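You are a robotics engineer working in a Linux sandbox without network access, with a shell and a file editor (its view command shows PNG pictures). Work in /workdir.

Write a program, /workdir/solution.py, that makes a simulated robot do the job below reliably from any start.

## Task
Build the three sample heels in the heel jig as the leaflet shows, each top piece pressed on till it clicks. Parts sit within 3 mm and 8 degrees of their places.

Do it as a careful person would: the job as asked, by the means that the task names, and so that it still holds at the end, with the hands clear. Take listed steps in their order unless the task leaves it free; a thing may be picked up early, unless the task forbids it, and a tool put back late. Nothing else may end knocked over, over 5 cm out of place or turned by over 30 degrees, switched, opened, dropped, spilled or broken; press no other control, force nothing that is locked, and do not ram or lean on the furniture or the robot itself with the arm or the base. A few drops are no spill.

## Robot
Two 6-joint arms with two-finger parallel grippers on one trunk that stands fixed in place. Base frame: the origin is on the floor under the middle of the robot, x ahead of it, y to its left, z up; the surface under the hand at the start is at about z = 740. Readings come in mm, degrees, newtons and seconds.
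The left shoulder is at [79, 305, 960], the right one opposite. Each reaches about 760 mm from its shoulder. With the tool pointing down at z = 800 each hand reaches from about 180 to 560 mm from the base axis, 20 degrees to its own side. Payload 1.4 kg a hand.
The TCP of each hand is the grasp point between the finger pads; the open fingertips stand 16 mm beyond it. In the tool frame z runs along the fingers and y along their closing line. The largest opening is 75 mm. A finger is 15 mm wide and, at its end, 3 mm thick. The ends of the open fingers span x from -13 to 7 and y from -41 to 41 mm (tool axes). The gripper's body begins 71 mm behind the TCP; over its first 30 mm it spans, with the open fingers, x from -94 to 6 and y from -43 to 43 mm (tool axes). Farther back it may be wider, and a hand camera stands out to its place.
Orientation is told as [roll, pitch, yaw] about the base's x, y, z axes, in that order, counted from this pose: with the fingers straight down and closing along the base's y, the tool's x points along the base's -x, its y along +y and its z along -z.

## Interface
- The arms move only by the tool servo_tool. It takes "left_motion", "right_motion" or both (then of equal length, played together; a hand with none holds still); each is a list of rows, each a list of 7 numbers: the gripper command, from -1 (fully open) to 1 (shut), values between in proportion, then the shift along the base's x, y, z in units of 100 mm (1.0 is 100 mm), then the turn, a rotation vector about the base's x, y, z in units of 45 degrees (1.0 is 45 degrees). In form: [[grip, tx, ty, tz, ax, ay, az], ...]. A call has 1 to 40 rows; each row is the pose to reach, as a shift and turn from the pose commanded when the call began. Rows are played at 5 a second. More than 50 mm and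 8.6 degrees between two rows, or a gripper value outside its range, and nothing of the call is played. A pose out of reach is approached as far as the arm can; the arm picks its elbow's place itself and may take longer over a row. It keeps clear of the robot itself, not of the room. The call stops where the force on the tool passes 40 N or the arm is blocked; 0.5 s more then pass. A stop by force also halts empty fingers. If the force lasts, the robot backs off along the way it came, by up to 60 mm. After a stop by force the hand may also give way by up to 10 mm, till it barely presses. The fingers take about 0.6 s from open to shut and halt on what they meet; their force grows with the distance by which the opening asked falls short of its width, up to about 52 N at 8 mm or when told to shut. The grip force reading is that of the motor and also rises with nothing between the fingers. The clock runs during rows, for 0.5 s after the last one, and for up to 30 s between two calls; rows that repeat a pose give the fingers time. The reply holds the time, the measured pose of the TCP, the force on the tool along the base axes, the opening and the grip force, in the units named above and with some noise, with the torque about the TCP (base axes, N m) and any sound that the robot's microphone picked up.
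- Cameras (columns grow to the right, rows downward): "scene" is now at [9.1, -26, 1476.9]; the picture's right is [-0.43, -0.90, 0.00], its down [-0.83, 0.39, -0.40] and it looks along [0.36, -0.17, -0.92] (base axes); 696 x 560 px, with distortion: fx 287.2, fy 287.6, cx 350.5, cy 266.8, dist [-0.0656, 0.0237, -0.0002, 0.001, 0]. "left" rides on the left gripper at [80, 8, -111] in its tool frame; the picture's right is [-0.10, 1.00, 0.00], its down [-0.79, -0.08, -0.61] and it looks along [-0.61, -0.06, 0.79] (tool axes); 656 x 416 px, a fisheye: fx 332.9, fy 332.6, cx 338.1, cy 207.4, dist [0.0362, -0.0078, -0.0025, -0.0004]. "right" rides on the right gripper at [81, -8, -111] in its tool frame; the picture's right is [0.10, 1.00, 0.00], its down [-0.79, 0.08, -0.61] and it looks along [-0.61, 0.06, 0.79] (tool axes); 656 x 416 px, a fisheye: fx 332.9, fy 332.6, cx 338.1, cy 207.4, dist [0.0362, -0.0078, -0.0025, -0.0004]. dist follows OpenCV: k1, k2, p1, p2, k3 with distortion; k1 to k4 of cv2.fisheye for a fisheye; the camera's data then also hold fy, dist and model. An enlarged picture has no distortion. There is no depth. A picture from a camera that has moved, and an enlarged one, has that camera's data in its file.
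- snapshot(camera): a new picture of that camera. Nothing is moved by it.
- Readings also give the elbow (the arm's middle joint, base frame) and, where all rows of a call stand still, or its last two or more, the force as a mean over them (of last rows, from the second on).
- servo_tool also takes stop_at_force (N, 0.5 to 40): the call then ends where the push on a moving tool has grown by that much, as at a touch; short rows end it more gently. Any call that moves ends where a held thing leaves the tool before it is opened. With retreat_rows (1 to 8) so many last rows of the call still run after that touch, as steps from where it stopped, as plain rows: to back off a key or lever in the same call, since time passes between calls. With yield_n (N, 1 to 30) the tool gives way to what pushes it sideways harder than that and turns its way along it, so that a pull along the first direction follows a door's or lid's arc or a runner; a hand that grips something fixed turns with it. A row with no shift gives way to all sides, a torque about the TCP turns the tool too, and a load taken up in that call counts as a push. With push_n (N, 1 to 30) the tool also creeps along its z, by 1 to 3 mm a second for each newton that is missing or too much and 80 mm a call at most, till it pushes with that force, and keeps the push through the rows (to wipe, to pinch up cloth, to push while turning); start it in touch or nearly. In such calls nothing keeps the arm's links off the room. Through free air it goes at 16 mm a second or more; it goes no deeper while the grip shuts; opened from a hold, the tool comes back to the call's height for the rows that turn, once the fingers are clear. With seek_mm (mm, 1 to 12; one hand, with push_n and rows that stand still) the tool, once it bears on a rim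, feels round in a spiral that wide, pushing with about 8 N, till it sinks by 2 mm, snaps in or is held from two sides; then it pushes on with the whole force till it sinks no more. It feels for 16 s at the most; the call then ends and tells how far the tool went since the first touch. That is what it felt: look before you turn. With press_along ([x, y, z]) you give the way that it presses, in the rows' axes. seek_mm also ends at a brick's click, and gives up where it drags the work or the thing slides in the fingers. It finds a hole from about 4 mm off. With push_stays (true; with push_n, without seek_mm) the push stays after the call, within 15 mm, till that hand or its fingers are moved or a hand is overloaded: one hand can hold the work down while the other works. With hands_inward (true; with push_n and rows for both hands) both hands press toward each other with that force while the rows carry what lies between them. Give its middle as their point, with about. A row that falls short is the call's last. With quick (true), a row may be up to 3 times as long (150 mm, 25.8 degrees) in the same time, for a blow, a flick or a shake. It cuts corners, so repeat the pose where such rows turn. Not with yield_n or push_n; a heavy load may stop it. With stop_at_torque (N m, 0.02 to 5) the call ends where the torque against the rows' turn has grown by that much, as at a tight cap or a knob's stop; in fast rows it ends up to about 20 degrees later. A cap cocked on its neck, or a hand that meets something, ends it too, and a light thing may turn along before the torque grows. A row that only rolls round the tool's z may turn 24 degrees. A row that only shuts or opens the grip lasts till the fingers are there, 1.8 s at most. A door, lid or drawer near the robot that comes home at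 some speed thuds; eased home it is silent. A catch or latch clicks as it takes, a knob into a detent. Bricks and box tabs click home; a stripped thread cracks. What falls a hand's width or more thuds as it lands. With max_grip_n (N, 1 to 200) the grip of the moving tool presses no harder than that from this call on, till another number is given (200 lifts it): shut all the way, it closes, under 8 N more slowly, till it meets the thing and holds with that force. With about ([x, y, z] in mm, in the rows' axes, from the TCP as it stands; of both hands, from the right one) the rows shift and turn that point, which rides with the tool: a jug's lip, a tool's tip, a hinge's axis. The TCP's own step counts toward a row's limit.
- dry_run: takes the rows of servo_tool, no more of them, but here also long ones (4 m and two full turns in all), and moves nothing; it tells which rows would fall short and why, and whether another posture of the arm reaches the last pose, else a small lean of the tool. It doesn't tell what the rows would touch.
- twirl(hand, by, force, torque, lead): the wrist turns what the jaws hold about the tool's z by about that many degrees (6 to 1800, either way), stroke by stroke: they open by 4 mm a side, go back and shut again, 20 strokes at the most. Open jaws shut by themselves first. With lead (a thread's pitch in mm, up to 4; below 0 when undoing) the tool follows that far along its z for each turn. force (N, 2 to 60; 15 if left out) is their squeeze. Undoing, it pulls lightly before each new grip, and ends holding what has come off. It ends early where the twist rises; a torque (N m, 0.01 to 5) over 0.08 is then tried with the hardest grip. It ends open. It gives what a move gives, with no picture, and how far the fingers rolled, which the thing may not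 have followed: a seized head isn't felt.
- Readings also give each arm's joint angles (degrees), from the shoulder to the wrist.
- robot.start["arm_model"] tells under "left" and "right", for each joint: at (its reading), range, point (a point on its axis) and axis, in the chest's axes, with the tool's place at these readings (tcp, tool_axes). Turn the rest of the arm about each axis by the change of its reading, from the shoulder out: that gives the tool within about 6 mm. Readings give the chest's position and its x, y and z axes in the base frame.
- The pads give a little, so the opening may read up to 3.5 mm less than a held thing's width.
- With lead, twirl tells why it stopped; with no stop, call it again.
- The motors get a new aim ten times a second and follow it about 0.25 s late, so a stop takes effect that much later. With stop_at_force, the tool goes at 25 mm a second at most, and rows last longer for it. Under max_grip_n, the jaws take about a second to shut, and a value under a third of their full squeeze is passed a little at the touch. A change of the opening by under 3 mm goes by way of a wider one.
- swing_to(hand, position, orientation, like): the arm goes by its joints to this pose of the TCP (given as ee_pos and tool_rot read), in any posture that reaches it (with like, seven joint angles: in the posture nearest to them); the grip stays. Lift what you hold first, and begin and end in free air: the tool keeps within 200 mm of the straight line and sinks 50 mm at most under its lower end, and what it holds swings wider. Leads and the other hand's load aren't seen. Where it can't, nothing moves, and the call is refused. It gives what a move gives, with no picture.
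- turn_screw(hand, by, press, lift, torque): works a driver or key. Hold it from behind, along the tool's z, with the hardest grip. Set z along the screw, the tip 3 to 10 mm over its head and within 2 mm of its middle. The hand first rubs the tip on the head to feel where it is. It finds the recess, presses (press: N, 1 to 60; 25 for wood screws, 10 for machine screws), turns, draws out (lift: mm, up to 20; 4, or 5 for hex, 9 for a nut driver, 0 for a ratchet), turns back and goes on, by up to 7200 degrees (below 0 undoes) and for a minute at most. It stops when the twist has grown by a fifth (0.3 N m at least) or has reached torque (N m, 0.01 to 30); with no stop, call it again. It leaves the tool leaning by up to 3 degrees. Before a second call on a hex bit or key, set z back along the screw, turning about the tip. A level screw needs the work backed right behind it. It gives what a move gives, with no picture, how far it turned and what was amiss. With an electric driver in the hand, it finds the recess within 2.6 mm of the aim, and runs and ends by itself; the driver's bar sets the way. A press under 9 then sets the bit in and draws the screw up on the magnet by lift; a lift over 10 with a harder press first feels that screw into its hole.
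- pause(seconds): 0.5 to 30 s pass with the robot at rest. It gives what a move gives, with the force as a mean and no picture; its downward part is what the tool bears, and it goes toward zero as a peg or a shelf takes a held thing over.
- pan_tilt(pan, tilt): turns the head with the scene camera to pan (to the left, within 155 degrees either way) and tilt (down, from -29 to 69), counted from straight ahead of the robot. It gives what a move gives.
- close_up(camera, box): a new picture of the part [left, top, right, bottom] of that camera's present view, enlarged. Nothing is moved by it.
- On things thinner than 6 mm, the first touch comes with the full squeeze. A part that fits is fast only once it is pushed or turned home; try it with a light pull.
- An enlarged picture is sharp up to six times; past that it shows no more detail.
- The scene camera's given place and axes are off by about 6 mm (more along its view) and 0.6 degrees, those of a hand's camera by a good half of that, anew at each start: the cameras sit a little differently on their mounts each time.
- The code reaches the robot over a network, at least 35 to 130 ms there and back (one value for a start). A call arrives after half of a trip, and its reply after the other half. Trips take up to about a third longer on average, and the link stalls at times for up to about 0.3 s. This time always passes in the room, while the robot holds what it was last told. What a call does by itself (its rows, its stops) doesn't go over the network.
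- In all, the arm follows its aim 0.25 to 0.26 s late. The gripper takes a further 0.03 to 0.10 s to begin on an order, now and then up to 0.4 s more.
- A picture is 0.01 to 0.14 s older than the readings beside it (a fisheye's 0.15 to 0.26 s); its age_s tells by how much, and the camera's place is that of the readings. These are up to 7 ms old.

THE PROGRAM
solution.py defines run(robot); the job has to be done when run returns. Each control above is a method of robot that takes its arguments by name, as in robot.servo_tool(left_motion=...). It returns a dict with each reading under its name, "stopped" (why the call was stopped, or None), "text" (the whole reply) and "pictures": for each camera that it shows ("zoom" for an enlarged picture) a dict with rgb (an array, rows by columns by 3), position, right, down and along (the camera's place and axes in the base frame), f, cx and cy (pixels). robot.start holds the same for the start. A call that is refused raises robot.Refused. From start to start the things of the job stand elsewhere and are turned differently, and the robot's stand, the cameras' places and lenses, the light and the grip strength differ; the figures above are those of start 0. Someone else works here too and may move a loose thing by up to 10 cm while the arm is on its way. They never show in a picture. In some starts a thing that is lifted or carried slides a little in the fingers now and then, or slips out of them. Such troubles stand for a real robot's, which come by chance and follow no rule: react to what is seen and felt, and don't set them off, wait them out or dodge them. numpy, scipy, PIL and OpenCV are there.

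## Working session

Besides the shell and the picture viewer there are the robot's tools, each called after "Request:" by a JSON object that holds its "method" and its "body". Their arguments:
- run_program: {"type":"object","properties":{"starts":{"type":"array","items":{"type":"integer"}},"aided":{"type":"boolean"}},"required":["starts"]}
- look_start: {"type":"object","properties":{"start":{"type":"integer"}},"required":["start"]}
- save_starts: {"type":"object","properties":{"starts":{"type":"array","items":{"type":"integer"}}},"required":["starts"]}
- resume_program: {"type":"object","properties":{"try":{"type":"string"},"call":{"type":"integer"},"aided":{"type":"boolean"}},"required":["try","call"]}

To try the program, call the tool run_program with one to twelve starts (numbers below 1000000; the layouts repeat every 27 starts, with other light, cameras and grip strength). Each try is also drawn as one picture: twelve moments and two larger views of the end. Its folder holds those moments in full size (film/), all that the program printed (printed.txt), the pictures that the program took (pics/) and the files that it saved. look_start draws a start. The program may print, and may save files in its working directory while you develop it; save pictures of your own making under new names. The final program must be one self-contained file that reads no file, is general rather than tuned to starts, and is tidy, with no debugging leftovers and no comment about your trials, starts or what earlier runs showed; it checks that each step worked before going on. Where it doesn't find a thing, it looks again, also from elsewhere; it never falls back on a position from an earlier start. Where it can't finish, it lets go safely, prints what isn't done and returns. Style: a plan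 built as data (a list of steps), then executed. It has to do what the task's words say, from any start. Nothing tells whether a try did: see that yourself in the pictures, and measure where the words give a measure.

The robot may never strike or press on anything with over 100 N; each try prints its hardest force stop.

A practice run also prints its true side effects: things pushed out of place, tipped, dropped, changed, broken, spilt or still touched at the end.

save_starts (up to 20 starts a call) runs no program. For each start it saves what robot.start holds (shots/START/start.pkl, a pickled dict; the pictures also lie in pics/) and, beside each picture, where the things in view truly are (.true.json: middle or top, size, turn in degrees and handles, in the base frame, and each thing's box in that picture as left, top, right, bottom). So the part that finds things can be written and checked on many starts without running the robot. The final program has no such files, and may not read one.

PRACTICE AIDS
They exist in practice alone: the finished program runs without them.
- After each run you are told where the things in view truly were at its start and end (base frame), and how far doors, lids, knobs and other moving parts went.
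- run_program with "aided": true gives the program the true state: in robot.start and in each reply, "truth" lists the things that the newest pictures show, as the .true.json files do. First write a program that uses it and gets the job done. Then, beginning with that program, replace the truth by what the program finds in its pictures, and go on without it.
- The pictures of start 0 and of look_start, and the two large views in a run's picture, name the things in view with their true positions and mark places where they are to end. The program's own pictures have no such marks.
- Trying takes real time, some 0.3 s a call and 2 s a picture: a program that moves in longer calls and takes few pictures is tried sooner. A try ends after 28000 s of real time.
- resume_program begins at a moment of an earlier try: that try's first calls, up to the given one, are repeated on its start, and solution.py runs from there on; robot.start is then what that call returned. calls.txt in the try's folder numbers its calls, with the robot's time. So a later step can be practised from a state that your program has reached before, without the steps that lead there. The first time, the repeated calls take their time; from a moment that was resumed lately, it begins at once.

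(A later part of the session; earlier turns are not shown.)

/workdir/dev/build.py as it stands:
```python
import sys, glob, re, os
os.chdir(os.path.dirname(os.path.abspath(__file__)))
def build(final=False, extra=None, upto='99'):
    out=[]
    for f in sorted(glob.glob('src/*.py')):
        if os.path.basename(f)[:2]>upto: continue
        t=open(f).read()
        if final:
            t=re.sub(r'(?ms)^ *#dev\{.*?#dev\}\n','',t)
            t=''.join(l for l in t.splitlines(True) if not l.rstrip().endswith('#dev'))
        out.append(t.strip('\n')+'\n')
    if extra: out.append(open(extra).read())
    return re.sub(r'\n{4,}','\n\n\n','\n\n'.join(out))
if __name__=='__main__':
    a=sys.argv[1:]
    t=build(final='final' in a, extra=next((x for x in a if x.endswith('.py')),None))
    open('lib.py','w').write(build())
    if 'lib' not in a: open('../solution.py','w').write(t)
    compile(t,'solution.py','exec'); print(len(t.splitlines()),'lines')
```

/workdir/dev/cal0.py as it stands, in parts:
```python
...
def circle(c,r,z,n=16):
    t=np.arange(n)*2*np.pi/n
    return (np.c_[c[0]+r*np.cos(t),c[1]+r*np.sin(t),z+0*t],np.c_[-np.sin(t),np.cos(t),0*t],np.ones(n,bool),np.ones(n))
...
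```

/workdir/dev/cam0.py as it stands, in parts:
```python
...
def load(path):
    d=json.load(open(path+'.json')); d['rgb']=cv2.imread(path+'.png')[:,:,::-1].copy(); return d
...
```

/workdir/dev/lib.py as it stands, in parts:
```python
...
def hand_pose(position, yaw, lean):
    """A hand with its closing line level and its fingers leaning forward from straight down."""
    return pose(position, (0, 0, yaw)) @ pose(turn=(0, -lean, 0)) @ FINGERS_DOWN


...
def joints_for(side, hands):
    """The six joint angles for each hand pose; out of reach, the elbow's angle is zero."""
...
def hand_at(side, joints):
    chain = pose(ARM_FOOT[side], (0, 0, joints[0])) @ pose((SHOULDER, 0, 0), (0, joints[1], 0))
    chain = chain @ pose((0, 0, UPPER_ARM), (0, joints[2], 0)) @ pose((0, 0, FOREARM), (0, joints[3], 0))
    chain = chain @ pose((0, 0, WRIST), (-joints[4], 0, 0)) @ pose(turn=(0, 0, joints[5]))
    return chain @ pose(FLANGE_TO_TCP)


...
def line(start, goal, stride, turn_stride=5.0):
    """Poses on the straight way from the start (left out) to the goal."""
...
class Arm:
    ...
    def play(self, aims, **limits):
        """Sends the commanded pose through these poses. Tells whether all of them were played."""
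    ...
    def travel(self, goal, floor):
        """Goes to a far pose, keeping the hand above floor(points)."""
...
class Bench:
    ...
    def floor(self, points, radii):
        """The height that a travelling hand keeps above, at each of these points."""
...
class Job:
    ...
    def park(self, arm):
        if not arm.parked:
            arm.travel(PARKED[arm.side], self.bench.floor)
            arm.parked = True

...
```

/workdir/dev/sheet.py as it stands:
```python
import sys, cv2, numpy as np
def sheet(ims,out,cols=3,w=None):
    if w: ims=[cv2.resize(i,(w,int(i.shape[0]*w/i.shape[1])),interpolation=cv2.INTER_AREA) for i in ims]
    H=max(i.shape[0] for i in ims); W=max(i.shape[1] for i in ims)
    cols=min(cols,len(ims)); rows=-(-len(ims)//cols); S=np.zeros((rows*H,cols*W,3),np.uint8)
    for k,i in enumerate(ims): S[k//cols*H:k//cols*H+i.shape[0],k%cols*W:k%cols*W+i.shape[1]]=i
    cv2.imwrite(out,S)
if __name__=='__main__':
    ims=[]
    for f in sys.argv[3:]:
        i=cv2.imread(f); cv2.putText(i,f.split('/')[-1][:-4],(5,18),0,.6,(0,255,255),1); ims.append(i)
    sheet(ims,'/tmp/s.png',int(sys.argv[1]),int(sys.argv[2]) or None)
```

Request:
{"method": "run_program", "body": {"starts": [3]}}

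```text
start 3: the program ran to its end; ended at 84 s after 49 calls; force stops 0; side effects: sh medium is still touched; picture: runs/008_start3/film.png
truly, at the start (base frame, mm): low heel seat middle [290.0, -108.0, 758.0], turned 61.0 degrees; large lift middle [374.0, 334.0, 744.0], turned 122.0 degrees; middling lift middle [539.0, 103.0, 744.0], turned -34.0 degrees; medium heel seat middle [384.0, -483.0, 762.0], turned -67.0 degrees; large lift middle [595.0, -174.0, 744.0], turned -156.0 degrees; middling lift middle [374.0, 108.0, 744.0], turned 89.0 degrees; small lift middle [321.0, -9.0, 744.0], turned -99.0 degrees; high heel seat middle [366.0, -337.0, 766.0], turned -31.0 degrees; large lift middle [263.0, 169.0, 744.0], turned -77.0 degrees; middling lift middle [341.0, -231.0, 744.0], turned 64.0 degrees; small lift middle [574.0, -292.0, 744.0], turned -3.0 degrees; tiny lift middle [485.0, 229.0, 744.0], turned -14.0 degrees; top piece middle [263.0, -467.0, 744.0], turned -150.0 degrees; top piece middle [285.0, -310.0, 744.0], turned 169.0 degrees; top piece middle [603.0, -7.0, 744.0], turned -162.0 degrees
truly, at the end (base frame, mm): low heel seat middle [474.0, -5.0, 766.0], turned -90.0 degrees; large lift middle [374.0, 334.0, 744.0], turned 122.0 degrees; middling lift middle [539.0, 103.0, 744.0], turned -34.0 degrees; medium heel seat middle [467.0, -109.0, 800.0], turned -90.0 degrees; large lift middle [595.0, -174.0, 744.0], turned -156.0 degrees; middling lift middle [374.0, 108.0, 744.0], turned 89.0 degrees; small lift middle [321.0, -9.0, 744.0], turned -99.0 degrees; high heel seat middle [366.0, -337.0, 766.0], turned -31.0 degrees; large lift middle [263.0, 169.0, 744.0], turned -77.0 degrees; middling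 lift middle [341.0, -231.0, 744.0], turned 64.0 degrees; small lift middle [574.0, -292.0, 744.0], turned -3.0 degrees; tiny lift middle [485.0, 229.0, 744.0], turned -14.0 degrees; top piece middle [263.0, -467.0, 744.0], turned -150.0 degrees; top piece middle [285.0, -310.0, 744.0], turned 169.0 degrees; top piece middle [603.0, -7.0, 744.0], turned -162.0 degrees; leaflet middle [769.0, -55.0, 873.0], turned -91.0 degrees
[]
the MEDIUM pocket was not seen
```

```bash
cd /workdir/runs/008_start3; grep -v '^\[[0-9]*\] part' notes.txt | cut -c1-190; ls fit*.jpg | tail -12 | xargs python3 ../../dev/sheet.py 4 480
```

```text
[0]   move [-0.5  0.7  1.5] [ 0.48 -0.16  0.4 ] F [1.8 2.6 1. ] sur [-0.19  0.43 -0.02  0.1  -0.04  0.21] dq [57.93 -4.65  9.   -4.96 -0.7  -1.97]
[0]   move [-0.1 -0.5 -3.5] [ 0.06  0.5  -0.1 ] F [-1.   2.1 -0.9] sur [-0.18 -0.48 -0.35  0.58  0.49 -0.28] dq [-50.4    9.45  -4.21  -4.92  -0.25  10.4 ]
[1] jig [467.13 -92.2 ] 0.11 1.00
[7] == STEP low heel seat LOW right (0, 10) [ 294.55 -112.06] False 23.58
[7]   move [-0.41  2.    0.65] [0.55 0.38 0.1 ] F [0.7 0.  1.3] sur [ 0.04 -0.04  0.27 -0.2  -0.66  0.19] dq [ 106.39   12.41    9.26  -18.33    9.77 -104.85]
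[8] mount right [-1.48 -2.74  9.89  0.01  0.09  0.1 ] 1.00
[9] sight low heel seat [  3.8  -16.12  -2.66  -0.69   3.18  -1.62   0.08  -0.08   0.44] 0.96 159
[9]   move [ 0.34 -0.74  0.24] [-0.3  -0.21 -0.21] F [0.1 0.3 1.7] sur [-0.07  0.04 -0.01 -0.02  0.36 -0.31] dq [  3.58   4.4    6.22 -13.92  -0.11   1.68]
[10] sight low heel seat [ 0.36 -0.81 -0.58  0.03 -0.04  0.01  0.18 -0.13 -0.05] 0.99 159
[10]   move [ 0.59 -0.95 -0.19] [ 0.07  0.17 -0.1 ] F [ 0.5 -0.5  0.8] sur [ 0.3  -0.05  0.04 -0.1  -0.16  0.3 ] dq [-0.1   3.87  1.16 -4.86  0.24 -0.26]
[10]   grip 0 54.60 55.00
[10]   move [-0.93 -0.41  0.2 ] [-0.2  -0.03 -0.07] F [0.6 1.4 0.9] sur [-0.09  0.19 -0.31  0.01  0.21 -0.13] dq [ -6.94  33.77 -71.16  25.8  -15.21 144.38]
[11] load [-1.91  0.09  0.18  0.14 -0.03 -0.4 ] 0.87 135 gap 54.60
[11] pocket LOW [-4.24  7.05 -1.28  1.11 -0.3   0.05] 0.99 98
[11]   move [-1.05 -0.76  0.7 ] [-0.07  0.43  0.05] F [-6.1 -3.4 -0.2] sur [ 0.06 -0.08  0.32 -0.63 -0.19  0.08] dq [-1.17  3.95 -4.07  0.26 -0.86 -1.76]
[12] load [-0.1  -0.03  0.14  0.02  0.17  0.09] 0.89 135 gap 54.60
[12] pocket LOW [-0.19 -0.02  0.17  0.07 -0.26 -0.13] 0.98 100
[12]  OFF [-1.28 -0.77 13.24] [ 0.19  0.41 -0.03]
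[12]   move [1.12 2.99 0.6 ] [ 0.16 -0.57  0.52] F [0.  0.6 1.3] sur [-0.27 -0.05  0.22  0.43  0.15  0.  ] dq [ 0.13  0.64  0.43 -1.3  -0.4   0.  ]
[13] load [ 0.01  0.01  0.    0.01  0.03 -0.01] 0.86 135 gap 54.60
[13] pocket LOW [ 1.66 -2.32 -0.35  0.04  0.18 -0.19] 0.97 98
[13]  OFF [3.32 0.37 6.72] [ 0.16 -0.37  0.24]
[13]   move [-0.4  -1.83 -0.34] [-0.31  0.22 -0.06] F [ 4.4  3.3 -1. ] sur [ 0.09 -0.06  0.05 -0.35  0.    0.05] dq [ 0.14 -0.07  0.99 -0.48  0.    0.4 ]
[14] load [-0.46  0.02  0.34 -0.06 -0.08 -0.11] 0.88 135 gap 54.60
[14] pocket LOW [-0.27 -0.28 -1.17  0.05  0.06  0.05] 0.97 96
[14]  OFF [-1.1  -2.47  2.08] [-0.35  0.22 -0.15]
[14]   move [ 0.74  1.53 -1.67] [ 0.6  -0.18 -0.14] F [-2.5 -2.9 -0.1] sur [ 0.05  0.04 -0.51  0.93 -0.39 -0.  ] dq [ 0.09  0.12 -0.43 -0.08  0.18  0.  ]
[15] load [ 0.3  -0.05 -0.12 -0.01  0.32  0.15] 0.84 135 gap 54.60
[15] pocket LOW [ 0.4  -0.2   0.98 -0.16  0.04  0.02] 0.97 96
[15]  OFF [1.73 1.51 2.07] [0.43 0.03 0.06]
[15]   move [-1.24 -1.21 -0.33] [-0.16  0.08  0.03] F [ 7.6  5.1 -2.2] sur [-0.    0.31 -0.67  0.    0.08 -0.  ] dq [ 0.12 -0.48  0.7   0.   -0.4   0.  ]
[16] load [-0.17  0.04 -0.01  0.03 -0.4  -0.03] 0.92 135 gap 54.60
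[16] pocket LOW [-0.42  0.11 -1.38  0.19  0.   -0.01] 0.97 97
[16]  OFF [-1.66 -1.5   1.52] [ 0.07 -0.21 -0.01]
[16]   move [1.41 1.92 4.5 ] [ 0.12 -0.51  0.11] F [ 0.1  0.  -0.5] sur [-0.    0.25  0.54 -0.3   0.   -0.  ] dq [ 0.    0.92 -2.14  1.44  0.    0.  ]
[16]   move [ 0.41 -0.48  1.  ] [-0.18 -0.01 -0.15] F [1.4 0.8 2.6] sur [ 0.05 -0.05  0.35 -0.4   0.1  -0.  ] dq [-0.12  1.03  1.35 -1.89  0.12  0.  ]
[17] load [ 0.08 -0.04 -0.03  0.04  0.07  0.05] 0.91 135 gap 54.60
[17] pocket LOW [-0.58  1.31  1.48 -0.07 -0.16  0.14] 0.97 99
[17]  IN [0.35 0.33 1.25] [-0.02 -0.16  0.  ] entry 5.00
[17]   move [ 0.34 -0.31  2.46] [-0.1  -0.12 -0.06] F [-5.3 -4.2  2.7] sur [ 0.    0.23  0.13 -0.32  0.16 -0.  ] dq [-0.05  0.28  0.21 -0.38  0.12  0.  ]
[18] load [-0.06  0.    0.02  0.01 -0.02 -0.  ] 0.91 135 gap 54.60
[18] pocket LOW [-0.02  0.84  0.42 -0.02 -0.02  0.1 ] 0.97 99
[18]  DOWN [0.32 0.36 1.31] [-0.03 -0.16 -0.  ]
[18]   grip 68.60 68.80 0.00
[18]   move [ 0.5 -0.7  1.9] [ 0.09  0.4  -0.19] F [-1.  -0.8 -1.2] sur [ 0.   -0.37  1.15 -1.06 -0.   -0.  ] dq [ 0.   -2.85 -5.56  8.41  0.    0.  ]
[19] pocket LOW [-1.08  0.16 -3.43 -0.51 -0.74  0.18  0.04  0.43  0.09] 0.74 256
[19] == STEP medium heel seat MEDIUM right (0, 10) [ 376.77 -482.93] False 0.00
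[19]   move [-0.22  1.46  1.65] [-0.54 -0.5   0.17] F [ 3.7 -2.7 -1. ] sur [-0.3   0.9  -0.93  0.74  0.25 -0.11] dq [-63.34 -37.24  59.09 -19.    13.96 -84.53]
[20] sight medium heel seat [-2.21 19.1   3.84  1.29  1.08 -0.31 -0.15 -0.51  0.82] 0.95 175
[20]   move [-2.3  -0.11 -5.25] [0.33 0.48 0.27] F [-0.6  1.6  0.8] sur [ 0.19 -0.77 -0.16  0.28 -0.08  0.45] dq [ -1.26   9.51   0.7  -10.26  -0.87  -2.42]
[21] sight medium heel seat [ 1.51  1.11  1.07 -0.6   0.41 -0.01 -0.46 -0.11 -0.01] 0.90 169
[21]   move [ 0.38 -0.02  0.46] [0.08 0.08 0.07] F [1.4 0.3 1.2] sur [-0.01 -0.06  0.25 -0.31 -0.04  0.  ] dq [-0.46  1.94  2.06 -5.03  0.53  0.  ]
[21]   grip 0 54.60 55.30
[21]   move [-0.41  0.98 -1.4 ] [ 0.04  0.28 -0.31] F [-0.5  0.3  0.9] sur [-0.07 -0.35  0.3  -0.21 -0.09 -0.4 ] dq [ 54.63   9.72 -27.83  14.65 -11.84  77.1 ]
[22] load [ 0.18 -0.04 -0.43 -0.07  0.39  0.13] 0.84 148 gap 54.60
[22] pocket MEDIUM [ 0.96 -0.12  1.7  -0.13  0.37 -0.7 ] 0.48 113
```

View /tmp/s.png

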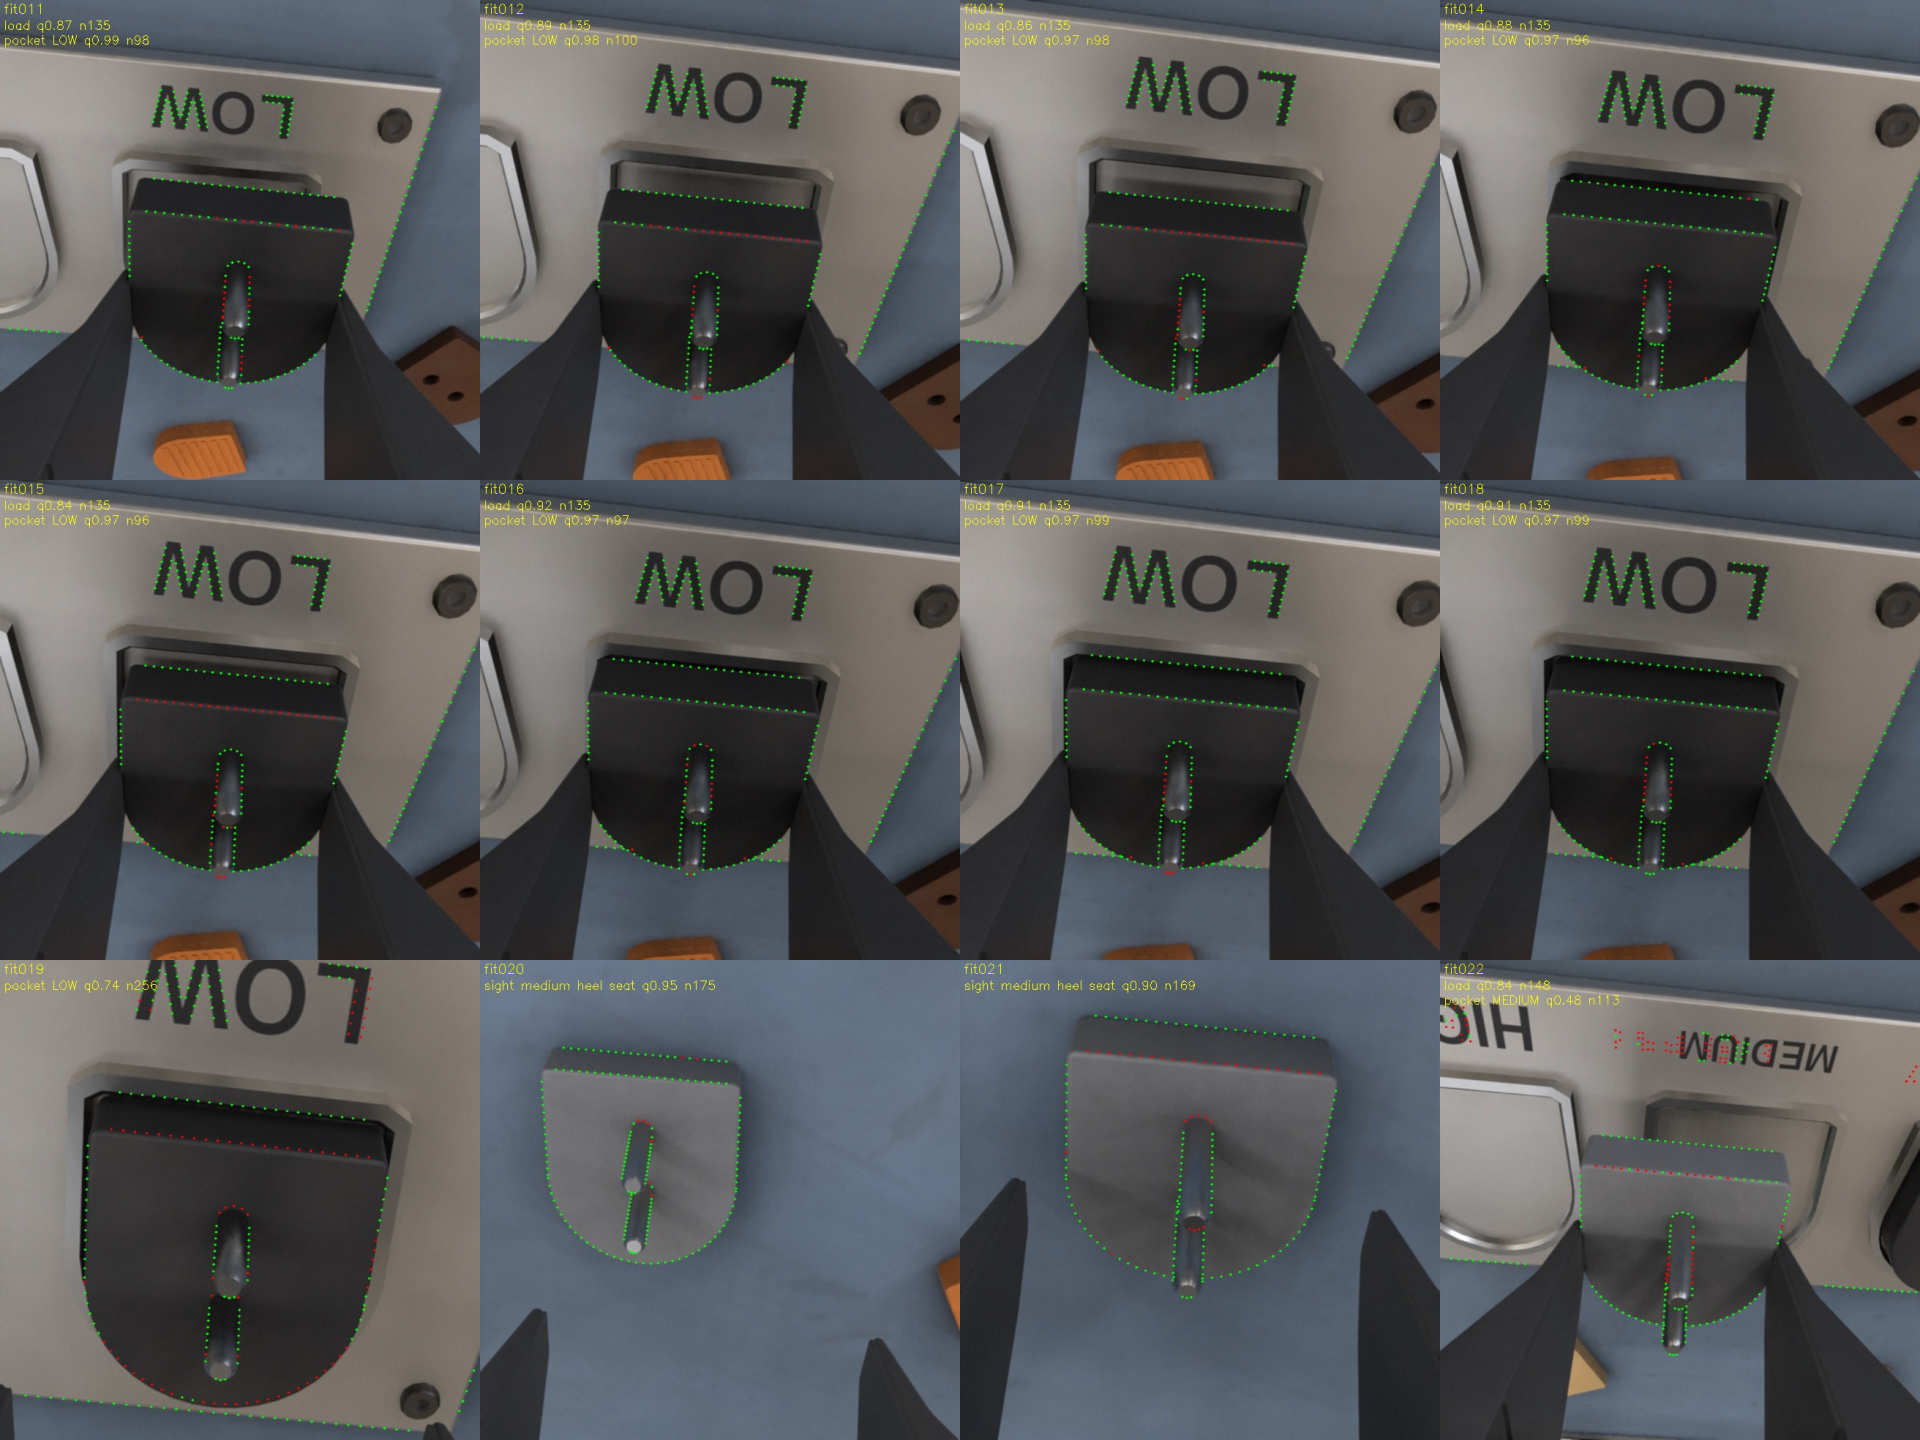

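```bash
cd /workdir/dev; cat > x_joint.py <<'E'
def run(robot):
    job=Job(robot); a=job.arms['right']; job.park(job.arms['left'])
    a.travel(hand_pose((500,-60,850),0,20),job.bench.floor)
    q=joints_for('right',a.aim); log=[]
    def step(d,rows=1,hold=1,tag=''):
        nonlocal q
        a.play([hand_at('right',q+d*(i+1)/rows) for i in range(rows)]+[hand_at('right',q+d)]*hold); q=q+d
        log.append((tag,q.copy(),joints_for('right',a.reading),a.force))
    u=np.array([.1,.3,.2,.2,.15,.2])
    for s,n in((1,16),(-1,22),(1,22)):
        for i in range(n): step(s*u,tag='all')
    for i in range(6): step(0*u,tag='still')
    for j in(3,2):
        for s,n in((-1,12),(1,12)):
            for i in range(n): step(s*u*np.eye(6)[j],tag='j%d'%j)
    for i in range(12): step(u*3,rows=3,tag='big')
    for i in range(12): step(-u*3,rows=6,hold=3,tag='bigslow')
    pickle.dump(log,open('log.pkl','wb'))
E
python3 build.py x_joint.py
```

```text
1225 lines
```

Request:
{"method": "run_program", "body": {"starts": [3]}}

```text
start 3: the program ran to its end; ended at 175 s after 140 calls; force stops 0; side effects: none; picture: runs/009_start3/film.png
truly, at the start (base frame, mm): low heel seat middle [290.0, -108.0, 758.0], turned 61.0 degrees; large lift middle [374.0, 334.0, 744.0], turned 122.0 degrees; middling lift middle [539.0, 103.0, 744.0], turned -34.0 degrees; medium heel seat middle [384.0, -483.0, 762.0], turned -67.0 degrees; large lift middle [595.0, -174.0, 744.0], turned -156.0 degrees; middling lift middle [374.0, 108.0, 744.0], turned 89.0 degrees; small lift middle [321.0, -9.0, 744.0], turned -99.0 degrees; high heel seat middle [366.0, -337.0, 766.0], turned -31.0 degrees; large lift middle [263.0, 169.0, 744.0], turned -77.0 degrees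; middling lift middle [341.0, -231.0, 744.0], turned 64.0 degrees; small lift middle [574.0, -292.0, 744.0], turned -3.0 degrees; tiny lift middle [485.0, 229.0, 744.0], turned -14.0 degrees; top piece middle [263.0, -467.0, 744.0], turned -150.0 degrees; top piece middle [285.0, -310.0, 744.0], turned 169.0 degrees; top piece middle [603.0, -7.0, 744.0], turned -162.0 degrees
truly, at the end (base frame, mm): low heel seat middle [290.0, -108.0, 758.0], turned 61.0 degrees; large lift middle [374.0, 334.0, 744.0], turned 122.0 degrees; middling lift middle [539.0, 103.0, 744.0], turned -34.0 degrees; medium heel seat middle [384.0, -483.0, 762.0], turned -67.0 degrees; large lift middle [595.0, -174.0, 744.0], turned -156.0 degrees; middling lift middle [374.0, 108.0, 744.0], turned 89.0 degrees; small lift middle [321.0, -9.0, 744.0], turned -99.0 degrees; high heel seat middle [366.0, -337.0, 766.0], turned -31.0 degrees; large lift middle [263.0, 169.0, 744.0], turned -77.0 degrees; middling lift middle [341.0, -231.0, 744.0], turned 64.0 degrees; small lift middle [574.0, -292.0, 744.0], turned -3.0 degrees; tiny lift middle [485.0, 229.0, 744.0], turned -14.0 degrees; top piece middle [263.0, -467.0, 744.0], turned -150.0 degrees; top piece middle [285.0, -310.0, 744.0], turned 169.0 degrees; top piece middle [603.0, -7.0, 744.0], turned -162.0 degrees; leaflet middle [769.0, -55.0, 873.0], turned -91.0 degrees
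```

```bash
cd /workdir/dev; cat > plot.py <<'E'
import numpy as np, cv2
def plot(series,W=620,H=330,title=''):
    im=np.full((H,W,3),255,np.uint8); X=np.concatenate([s[0] for s in series]); Y=np.concatenate([s[1] for s in series])
    x0,x1,y0,y1=X.min(),X.max(),Y.min(),Y.max(); f=lambda x,y:(int(40+(x-x0)/(x1-x0+1e-9)*(W-50)),int(H-20-(y-y0)/(y1-y0+1e-9)*(H-40)))
    st=10**np.floor(np.log10((y1-y0)/3+1e-9)); st*=5 if (y1-y0)/st>15 else 2 if (y1-y0)/st>8 else 1
    for y in np.arange(np.ceil(y0/st)*st,y1,st): cv2.line(im,f(x0,y),f(x1,y),(225,225,225)); cv2.putText(im,'%.1f'%y,(0,f(x0,y)[1]+4),0,.4,(0,0,0))
    for s,c in zip(series,[(200,0,0),(0,0,220),(0,150,0),(0,0,0)]):
        P=[f(x,y) for x,y in zip(*s[:2])]
        if len(s)<3: cv2.polylines(im,[np.array(P)],False,c,1,cv2.LINE_AA)
        for p in P: cv2.circle(im,p,2,c,-1)
    cv2.putText(im,title+'  x %.1f..%.1f'%(x0,x1),(45,14),0,.5,(0,0,0)); return im
E
python3 - <<'E'
from plot import *; from sheet import sheet; import pickle,glob
L=pickle.load(open(sorted(glob.glob('../runs/*'))[-1]+'/log.pkl','rb')); U=np.array([l[1] for l in L]); Q=np.array([l[2] for l in L]); n=np.arange(len(L))
sheet([plot([(n,U[:,j]-U[0,j]),(n,Q[:,j]-U[0,j])],950,330,'J%d'%(j+1)) for j in range(6)],'/tmp/s.png',2)
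E
```

```text
(no output)
```

View /tmp/s.png

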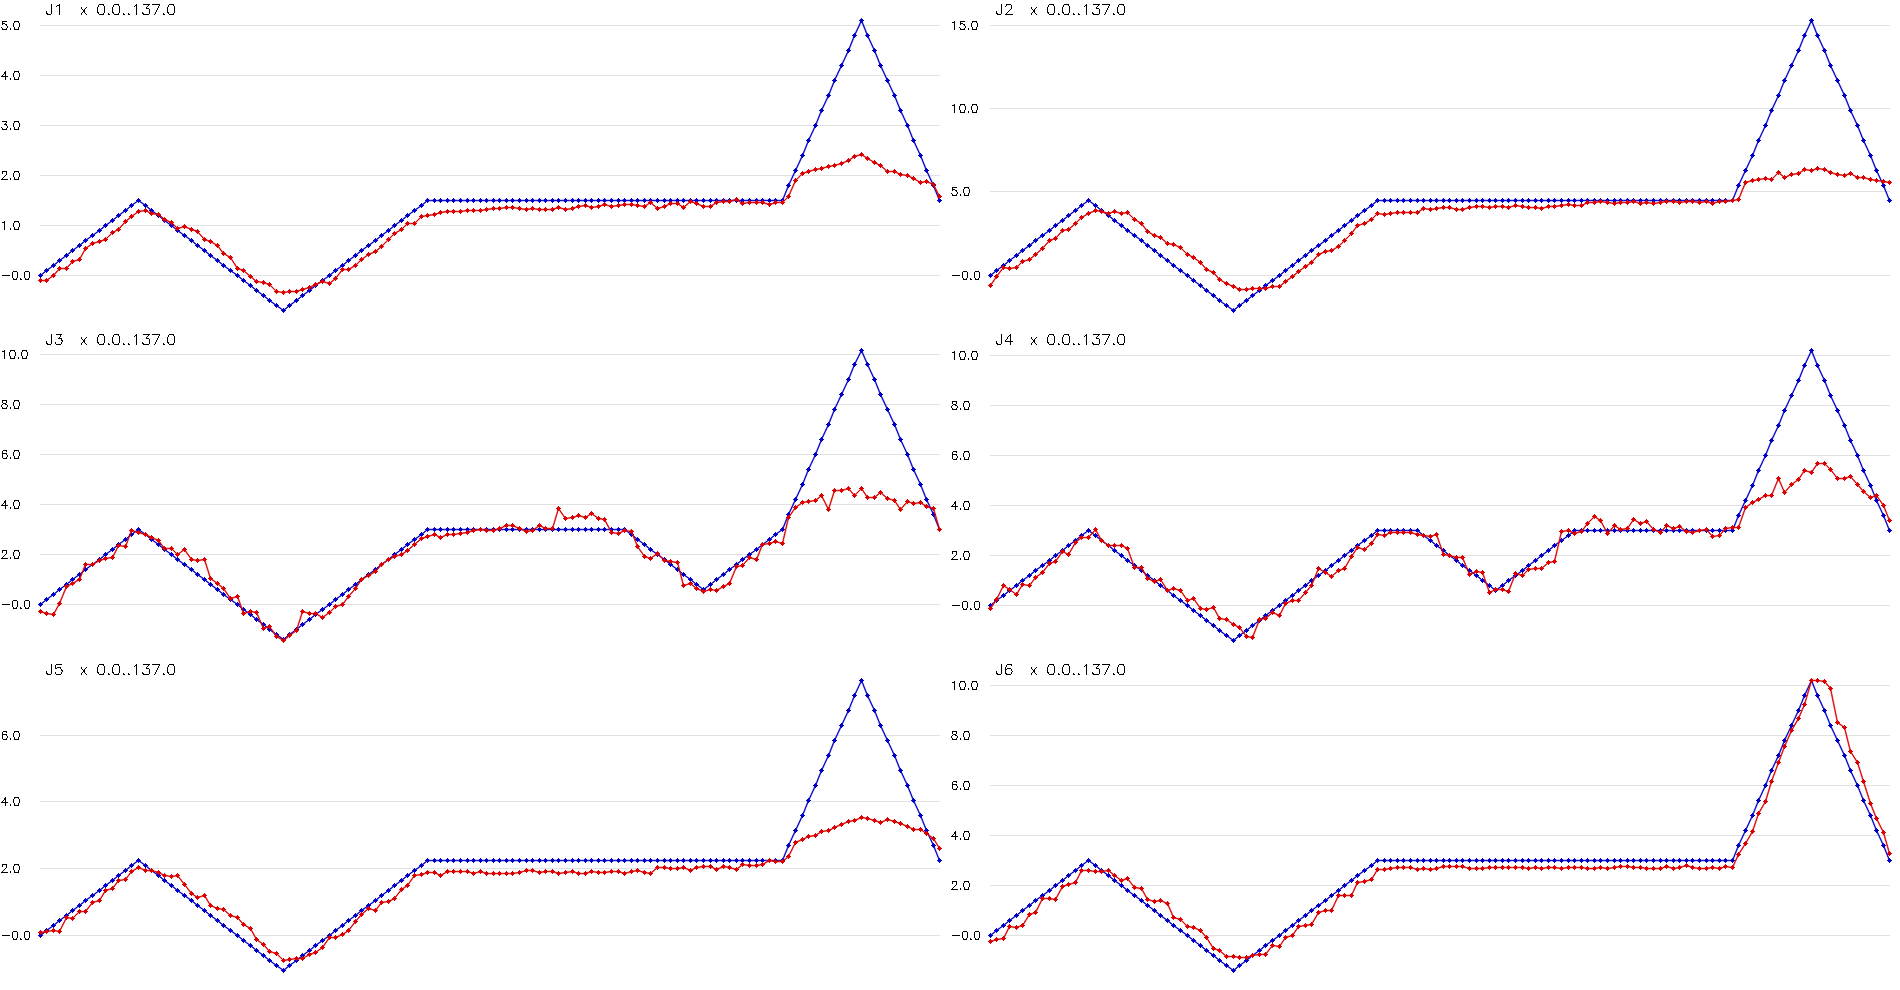

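```bash
cd /workdir/dev; python3 - <<'E'
from lib import *; import glob
L=pickle.load(open('../runs/009_start3/log.pkl','rb')); U=np.array([l[1] for l in L]); Q=np.array([l[2] for l in L]); F=np.array([l[3] for l in L])
for a,b in((4,16),(26,38),(48,60)):
    E=(Q-U)[a:b]; print(E.mean(0),E.std(0)); print(np.corrcoef(E[:,1:4].T)[[0,0,1],[1,2,2]], 'tcp sd',np.std([ (hand_at('right',q)-hand_at('right',u))[:3,3] for q,u in zip(Q[a:b],U[a:b])],0))
for i in list(range(76,100)): print(L[i][0],(Q-U)[i,1:4],(hand_at('right',Q[i])-hand_at('right',U[i]))[:3,3],F[i])
for i in list(range(114,127,2)): print(L[i][0],hand_at('right',Q[i])[:3,3],(hand_at('right',Q[i])-hand_at('right',U[i]))[:3,3],F[i])
E
head -c 900 ../runs/009_start3/calls.txt
```

```text
[-0.24 -0.78 -0.08 -0.24 -0.23 -0.4 ] [0.04 0.08 0.15 0.12 0.07 0.14]
[-0.41  0.72 -0.23] tcp sd [0.84 0.42 0.72]
[0.24 1.26 0.1  0.37 0.38 0.45] [0.06 0.13 0.17 0.2  0.09 0.12]
[-0.62  0.73 -0.78] tcp sd [0.44 0.56 0.98]
[-0.22 -0.79 -0.12 -0.25 -0.27 -0.44] [0.04 0.12 0.1  0.2  0.09 0.13]
[-0.28  0.86 -0.1 ] tcp sd [1.23 0.49 0.9 ]
j3 [-0.43  0.16 -0.29] [ 2.8  -1.63  2.75] [2.  1.3 0.3]
j3 [-0.36  0.05  0.03] [ 1.87 -1.97  2.66] [0.8 0.6 1.2]
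j3 [-0.36  0.05 -0.17] [ 2.6  -1.53  2.65] [1.7 0.6 0.7]
j3 [-0.44  0.83 -0.44] [-0.08 -3.08  0.03] [-4.5 -3.6 -0.4]
j3 [-0.31  0.42  0.08] [-0.25 -3.34  0.71] [-6.4 -4.6  0.8]
j3 [-0.4   0.49 -0.24] [ 0.68 -2.49  1.08] [-0.7 -0.1  0.3]
j3 [-0.45  0.56 -0.18] [ 0.21 -2.65  1.26] [-2.8 -2.1 -0.6]
j3 [-0.44  0.5  -0.34] [ 0.94 -2.    1.32] [-0.8 -0.8  1.4]
j3 [-0.49  0.62 -0.53] [ 1.27 -2.06  1.19] [-2.4 -1.5  0.3]
j3 [-0.4   0.45 -0.5 ] [ 1.8  -1.71  1.25] [-1.5 -1.6 -0.6]
j3 [-0.39  0.4  -0.66] [ 2.43 -0.97  1.31] [1.1 0.2 0.4]
j3 [-0.31 -0.1   0.36] [ 1.06 -2.03  2.87] [-3.6 -3.6 -0.7]
j3 [-0.27 -0.18  0.2 ] [ 1.78 -1.28  2.83] [-2.7 -2.5 -0.1]
j3 [-0.35 -0.06 -0.13] [ 2.61 -0.84  2.88] [ 0.4 -0.2 -0.1]
j2 [-0.33  0.13 -0.05] [ 1.33 -1.53  2.  ] [-2.7 -1.9  0.8]
j2 [-0.17 -0.29  0.27] [ 1.76 -1.23  2.51] [-4.9 -3.5  0.2]
j2 [-0.13 -0.47  0.53] [ 1.78 -1.62  3.02] [-3.7 -3.1  0.1]
j2 [-0.11 -0.35  0.37] [ 1.41 -1.12  2.33] [-3.4 -1.2  0.1]
j2 [-0.13  0.05 -0.14] [ 1.64 -1.61  0.83] [-6.8 -3.   0. ]
j2 [-0.19 -0.02  0.2 ] [ 0.78 -1.8   1.63] [-4.3 -3.6  1.1]
j2 [-0.16  0.11  0.01] [ 0.51 -1.48  0.82] [-1.4 -0.9  0.6]
j2 [-0.16  0.28  0.04] [-0.45 -1.97  0.11] [-2.8 -2.5 -0.1]
j2 [-0.12 -0.45  0.43] [ 1.79 -1.26  2.8 ] [-4.8 -2.6  0.6]
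j2 [-0.19 -0.15  0.24] [ 0.94 -1.04  2.18] [-1.4 -1.3  0.1]
big [446.5 -62.3 784.3] [6.16 0.18 6.88] [0.  0.3 1.7]
big [434.3 -63.1 774. ] [13.25  1.98 13.33] [ 1.5 -0.8  4. ]
big [431.9 -62.6 772.6] [30.54  5.8  27.25] [ 4.9 -2.   9.6]
big [429.9 -61.6 771.8] [48.54 10.79 40.33] [ 1.1 -4.8 13.6]
big [426.9 -61.4 769.7] [65.74 15.6  50.66] [ 4.7 -2.8 18.5]
big [424.4 -60.5 768.6] [83.53 21.69 60.54] [ 6.  -5.5 24. ]
bigslow [423.6 -60.6 768.2] [82.73 21.59 60.14] [ 4.2 -5.6 24.3]
1 3.9 s servo_tool
2 8.3 s servo_tool
3 9.4 s servo_tool
4 10.4 s servo_tool
5 11.5 s servo_tool
6 12.5 s servo_tool
7 13.5 s servo_tool
8 14.6 s servo_tool
9 15.6 s servo_tool
10 16.7 s servo_tool
11 17.7 s servo_tool
12 18.8 s servo_tool
13 19.8 s servo_tool
14 20.9 s servo_tool
15 21.9 s servo_tool
16 23.0 s servo_tool
17 24.0 s servo_tool
18 25.1 s servo_tool
19 26.1 s servo_tool
20 27.1 s servo_tool
21 28.2 s servo_tool
22 29.2 s servo_tool
23 30.3 s servo_tool
24 31.3 s servo_tool
25 32.4 s servo_tool
26 33.4 s servo_tool
27 34.5 s servo_tool
28 35.5 s servo_tool
29 36.5 s servo_tool
30 37.6 s servo_tool
31 38.7 s servo_tool
32 39.7 s servo_tool
33 40.8 s servo_tool
34 41.8 s servo_tool
35 42.8 s servo_tool
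36 43.9 s servo_tool
37 44.9 s servo_tool
38 46.0 s servo_tool
39 47.0 s servo_tool
40 48.1 s servo_tool
41 49.2 s servo_tool
42 50.2 s servo_tool
43 51.3 s servo_tool
44 52.3 s
```

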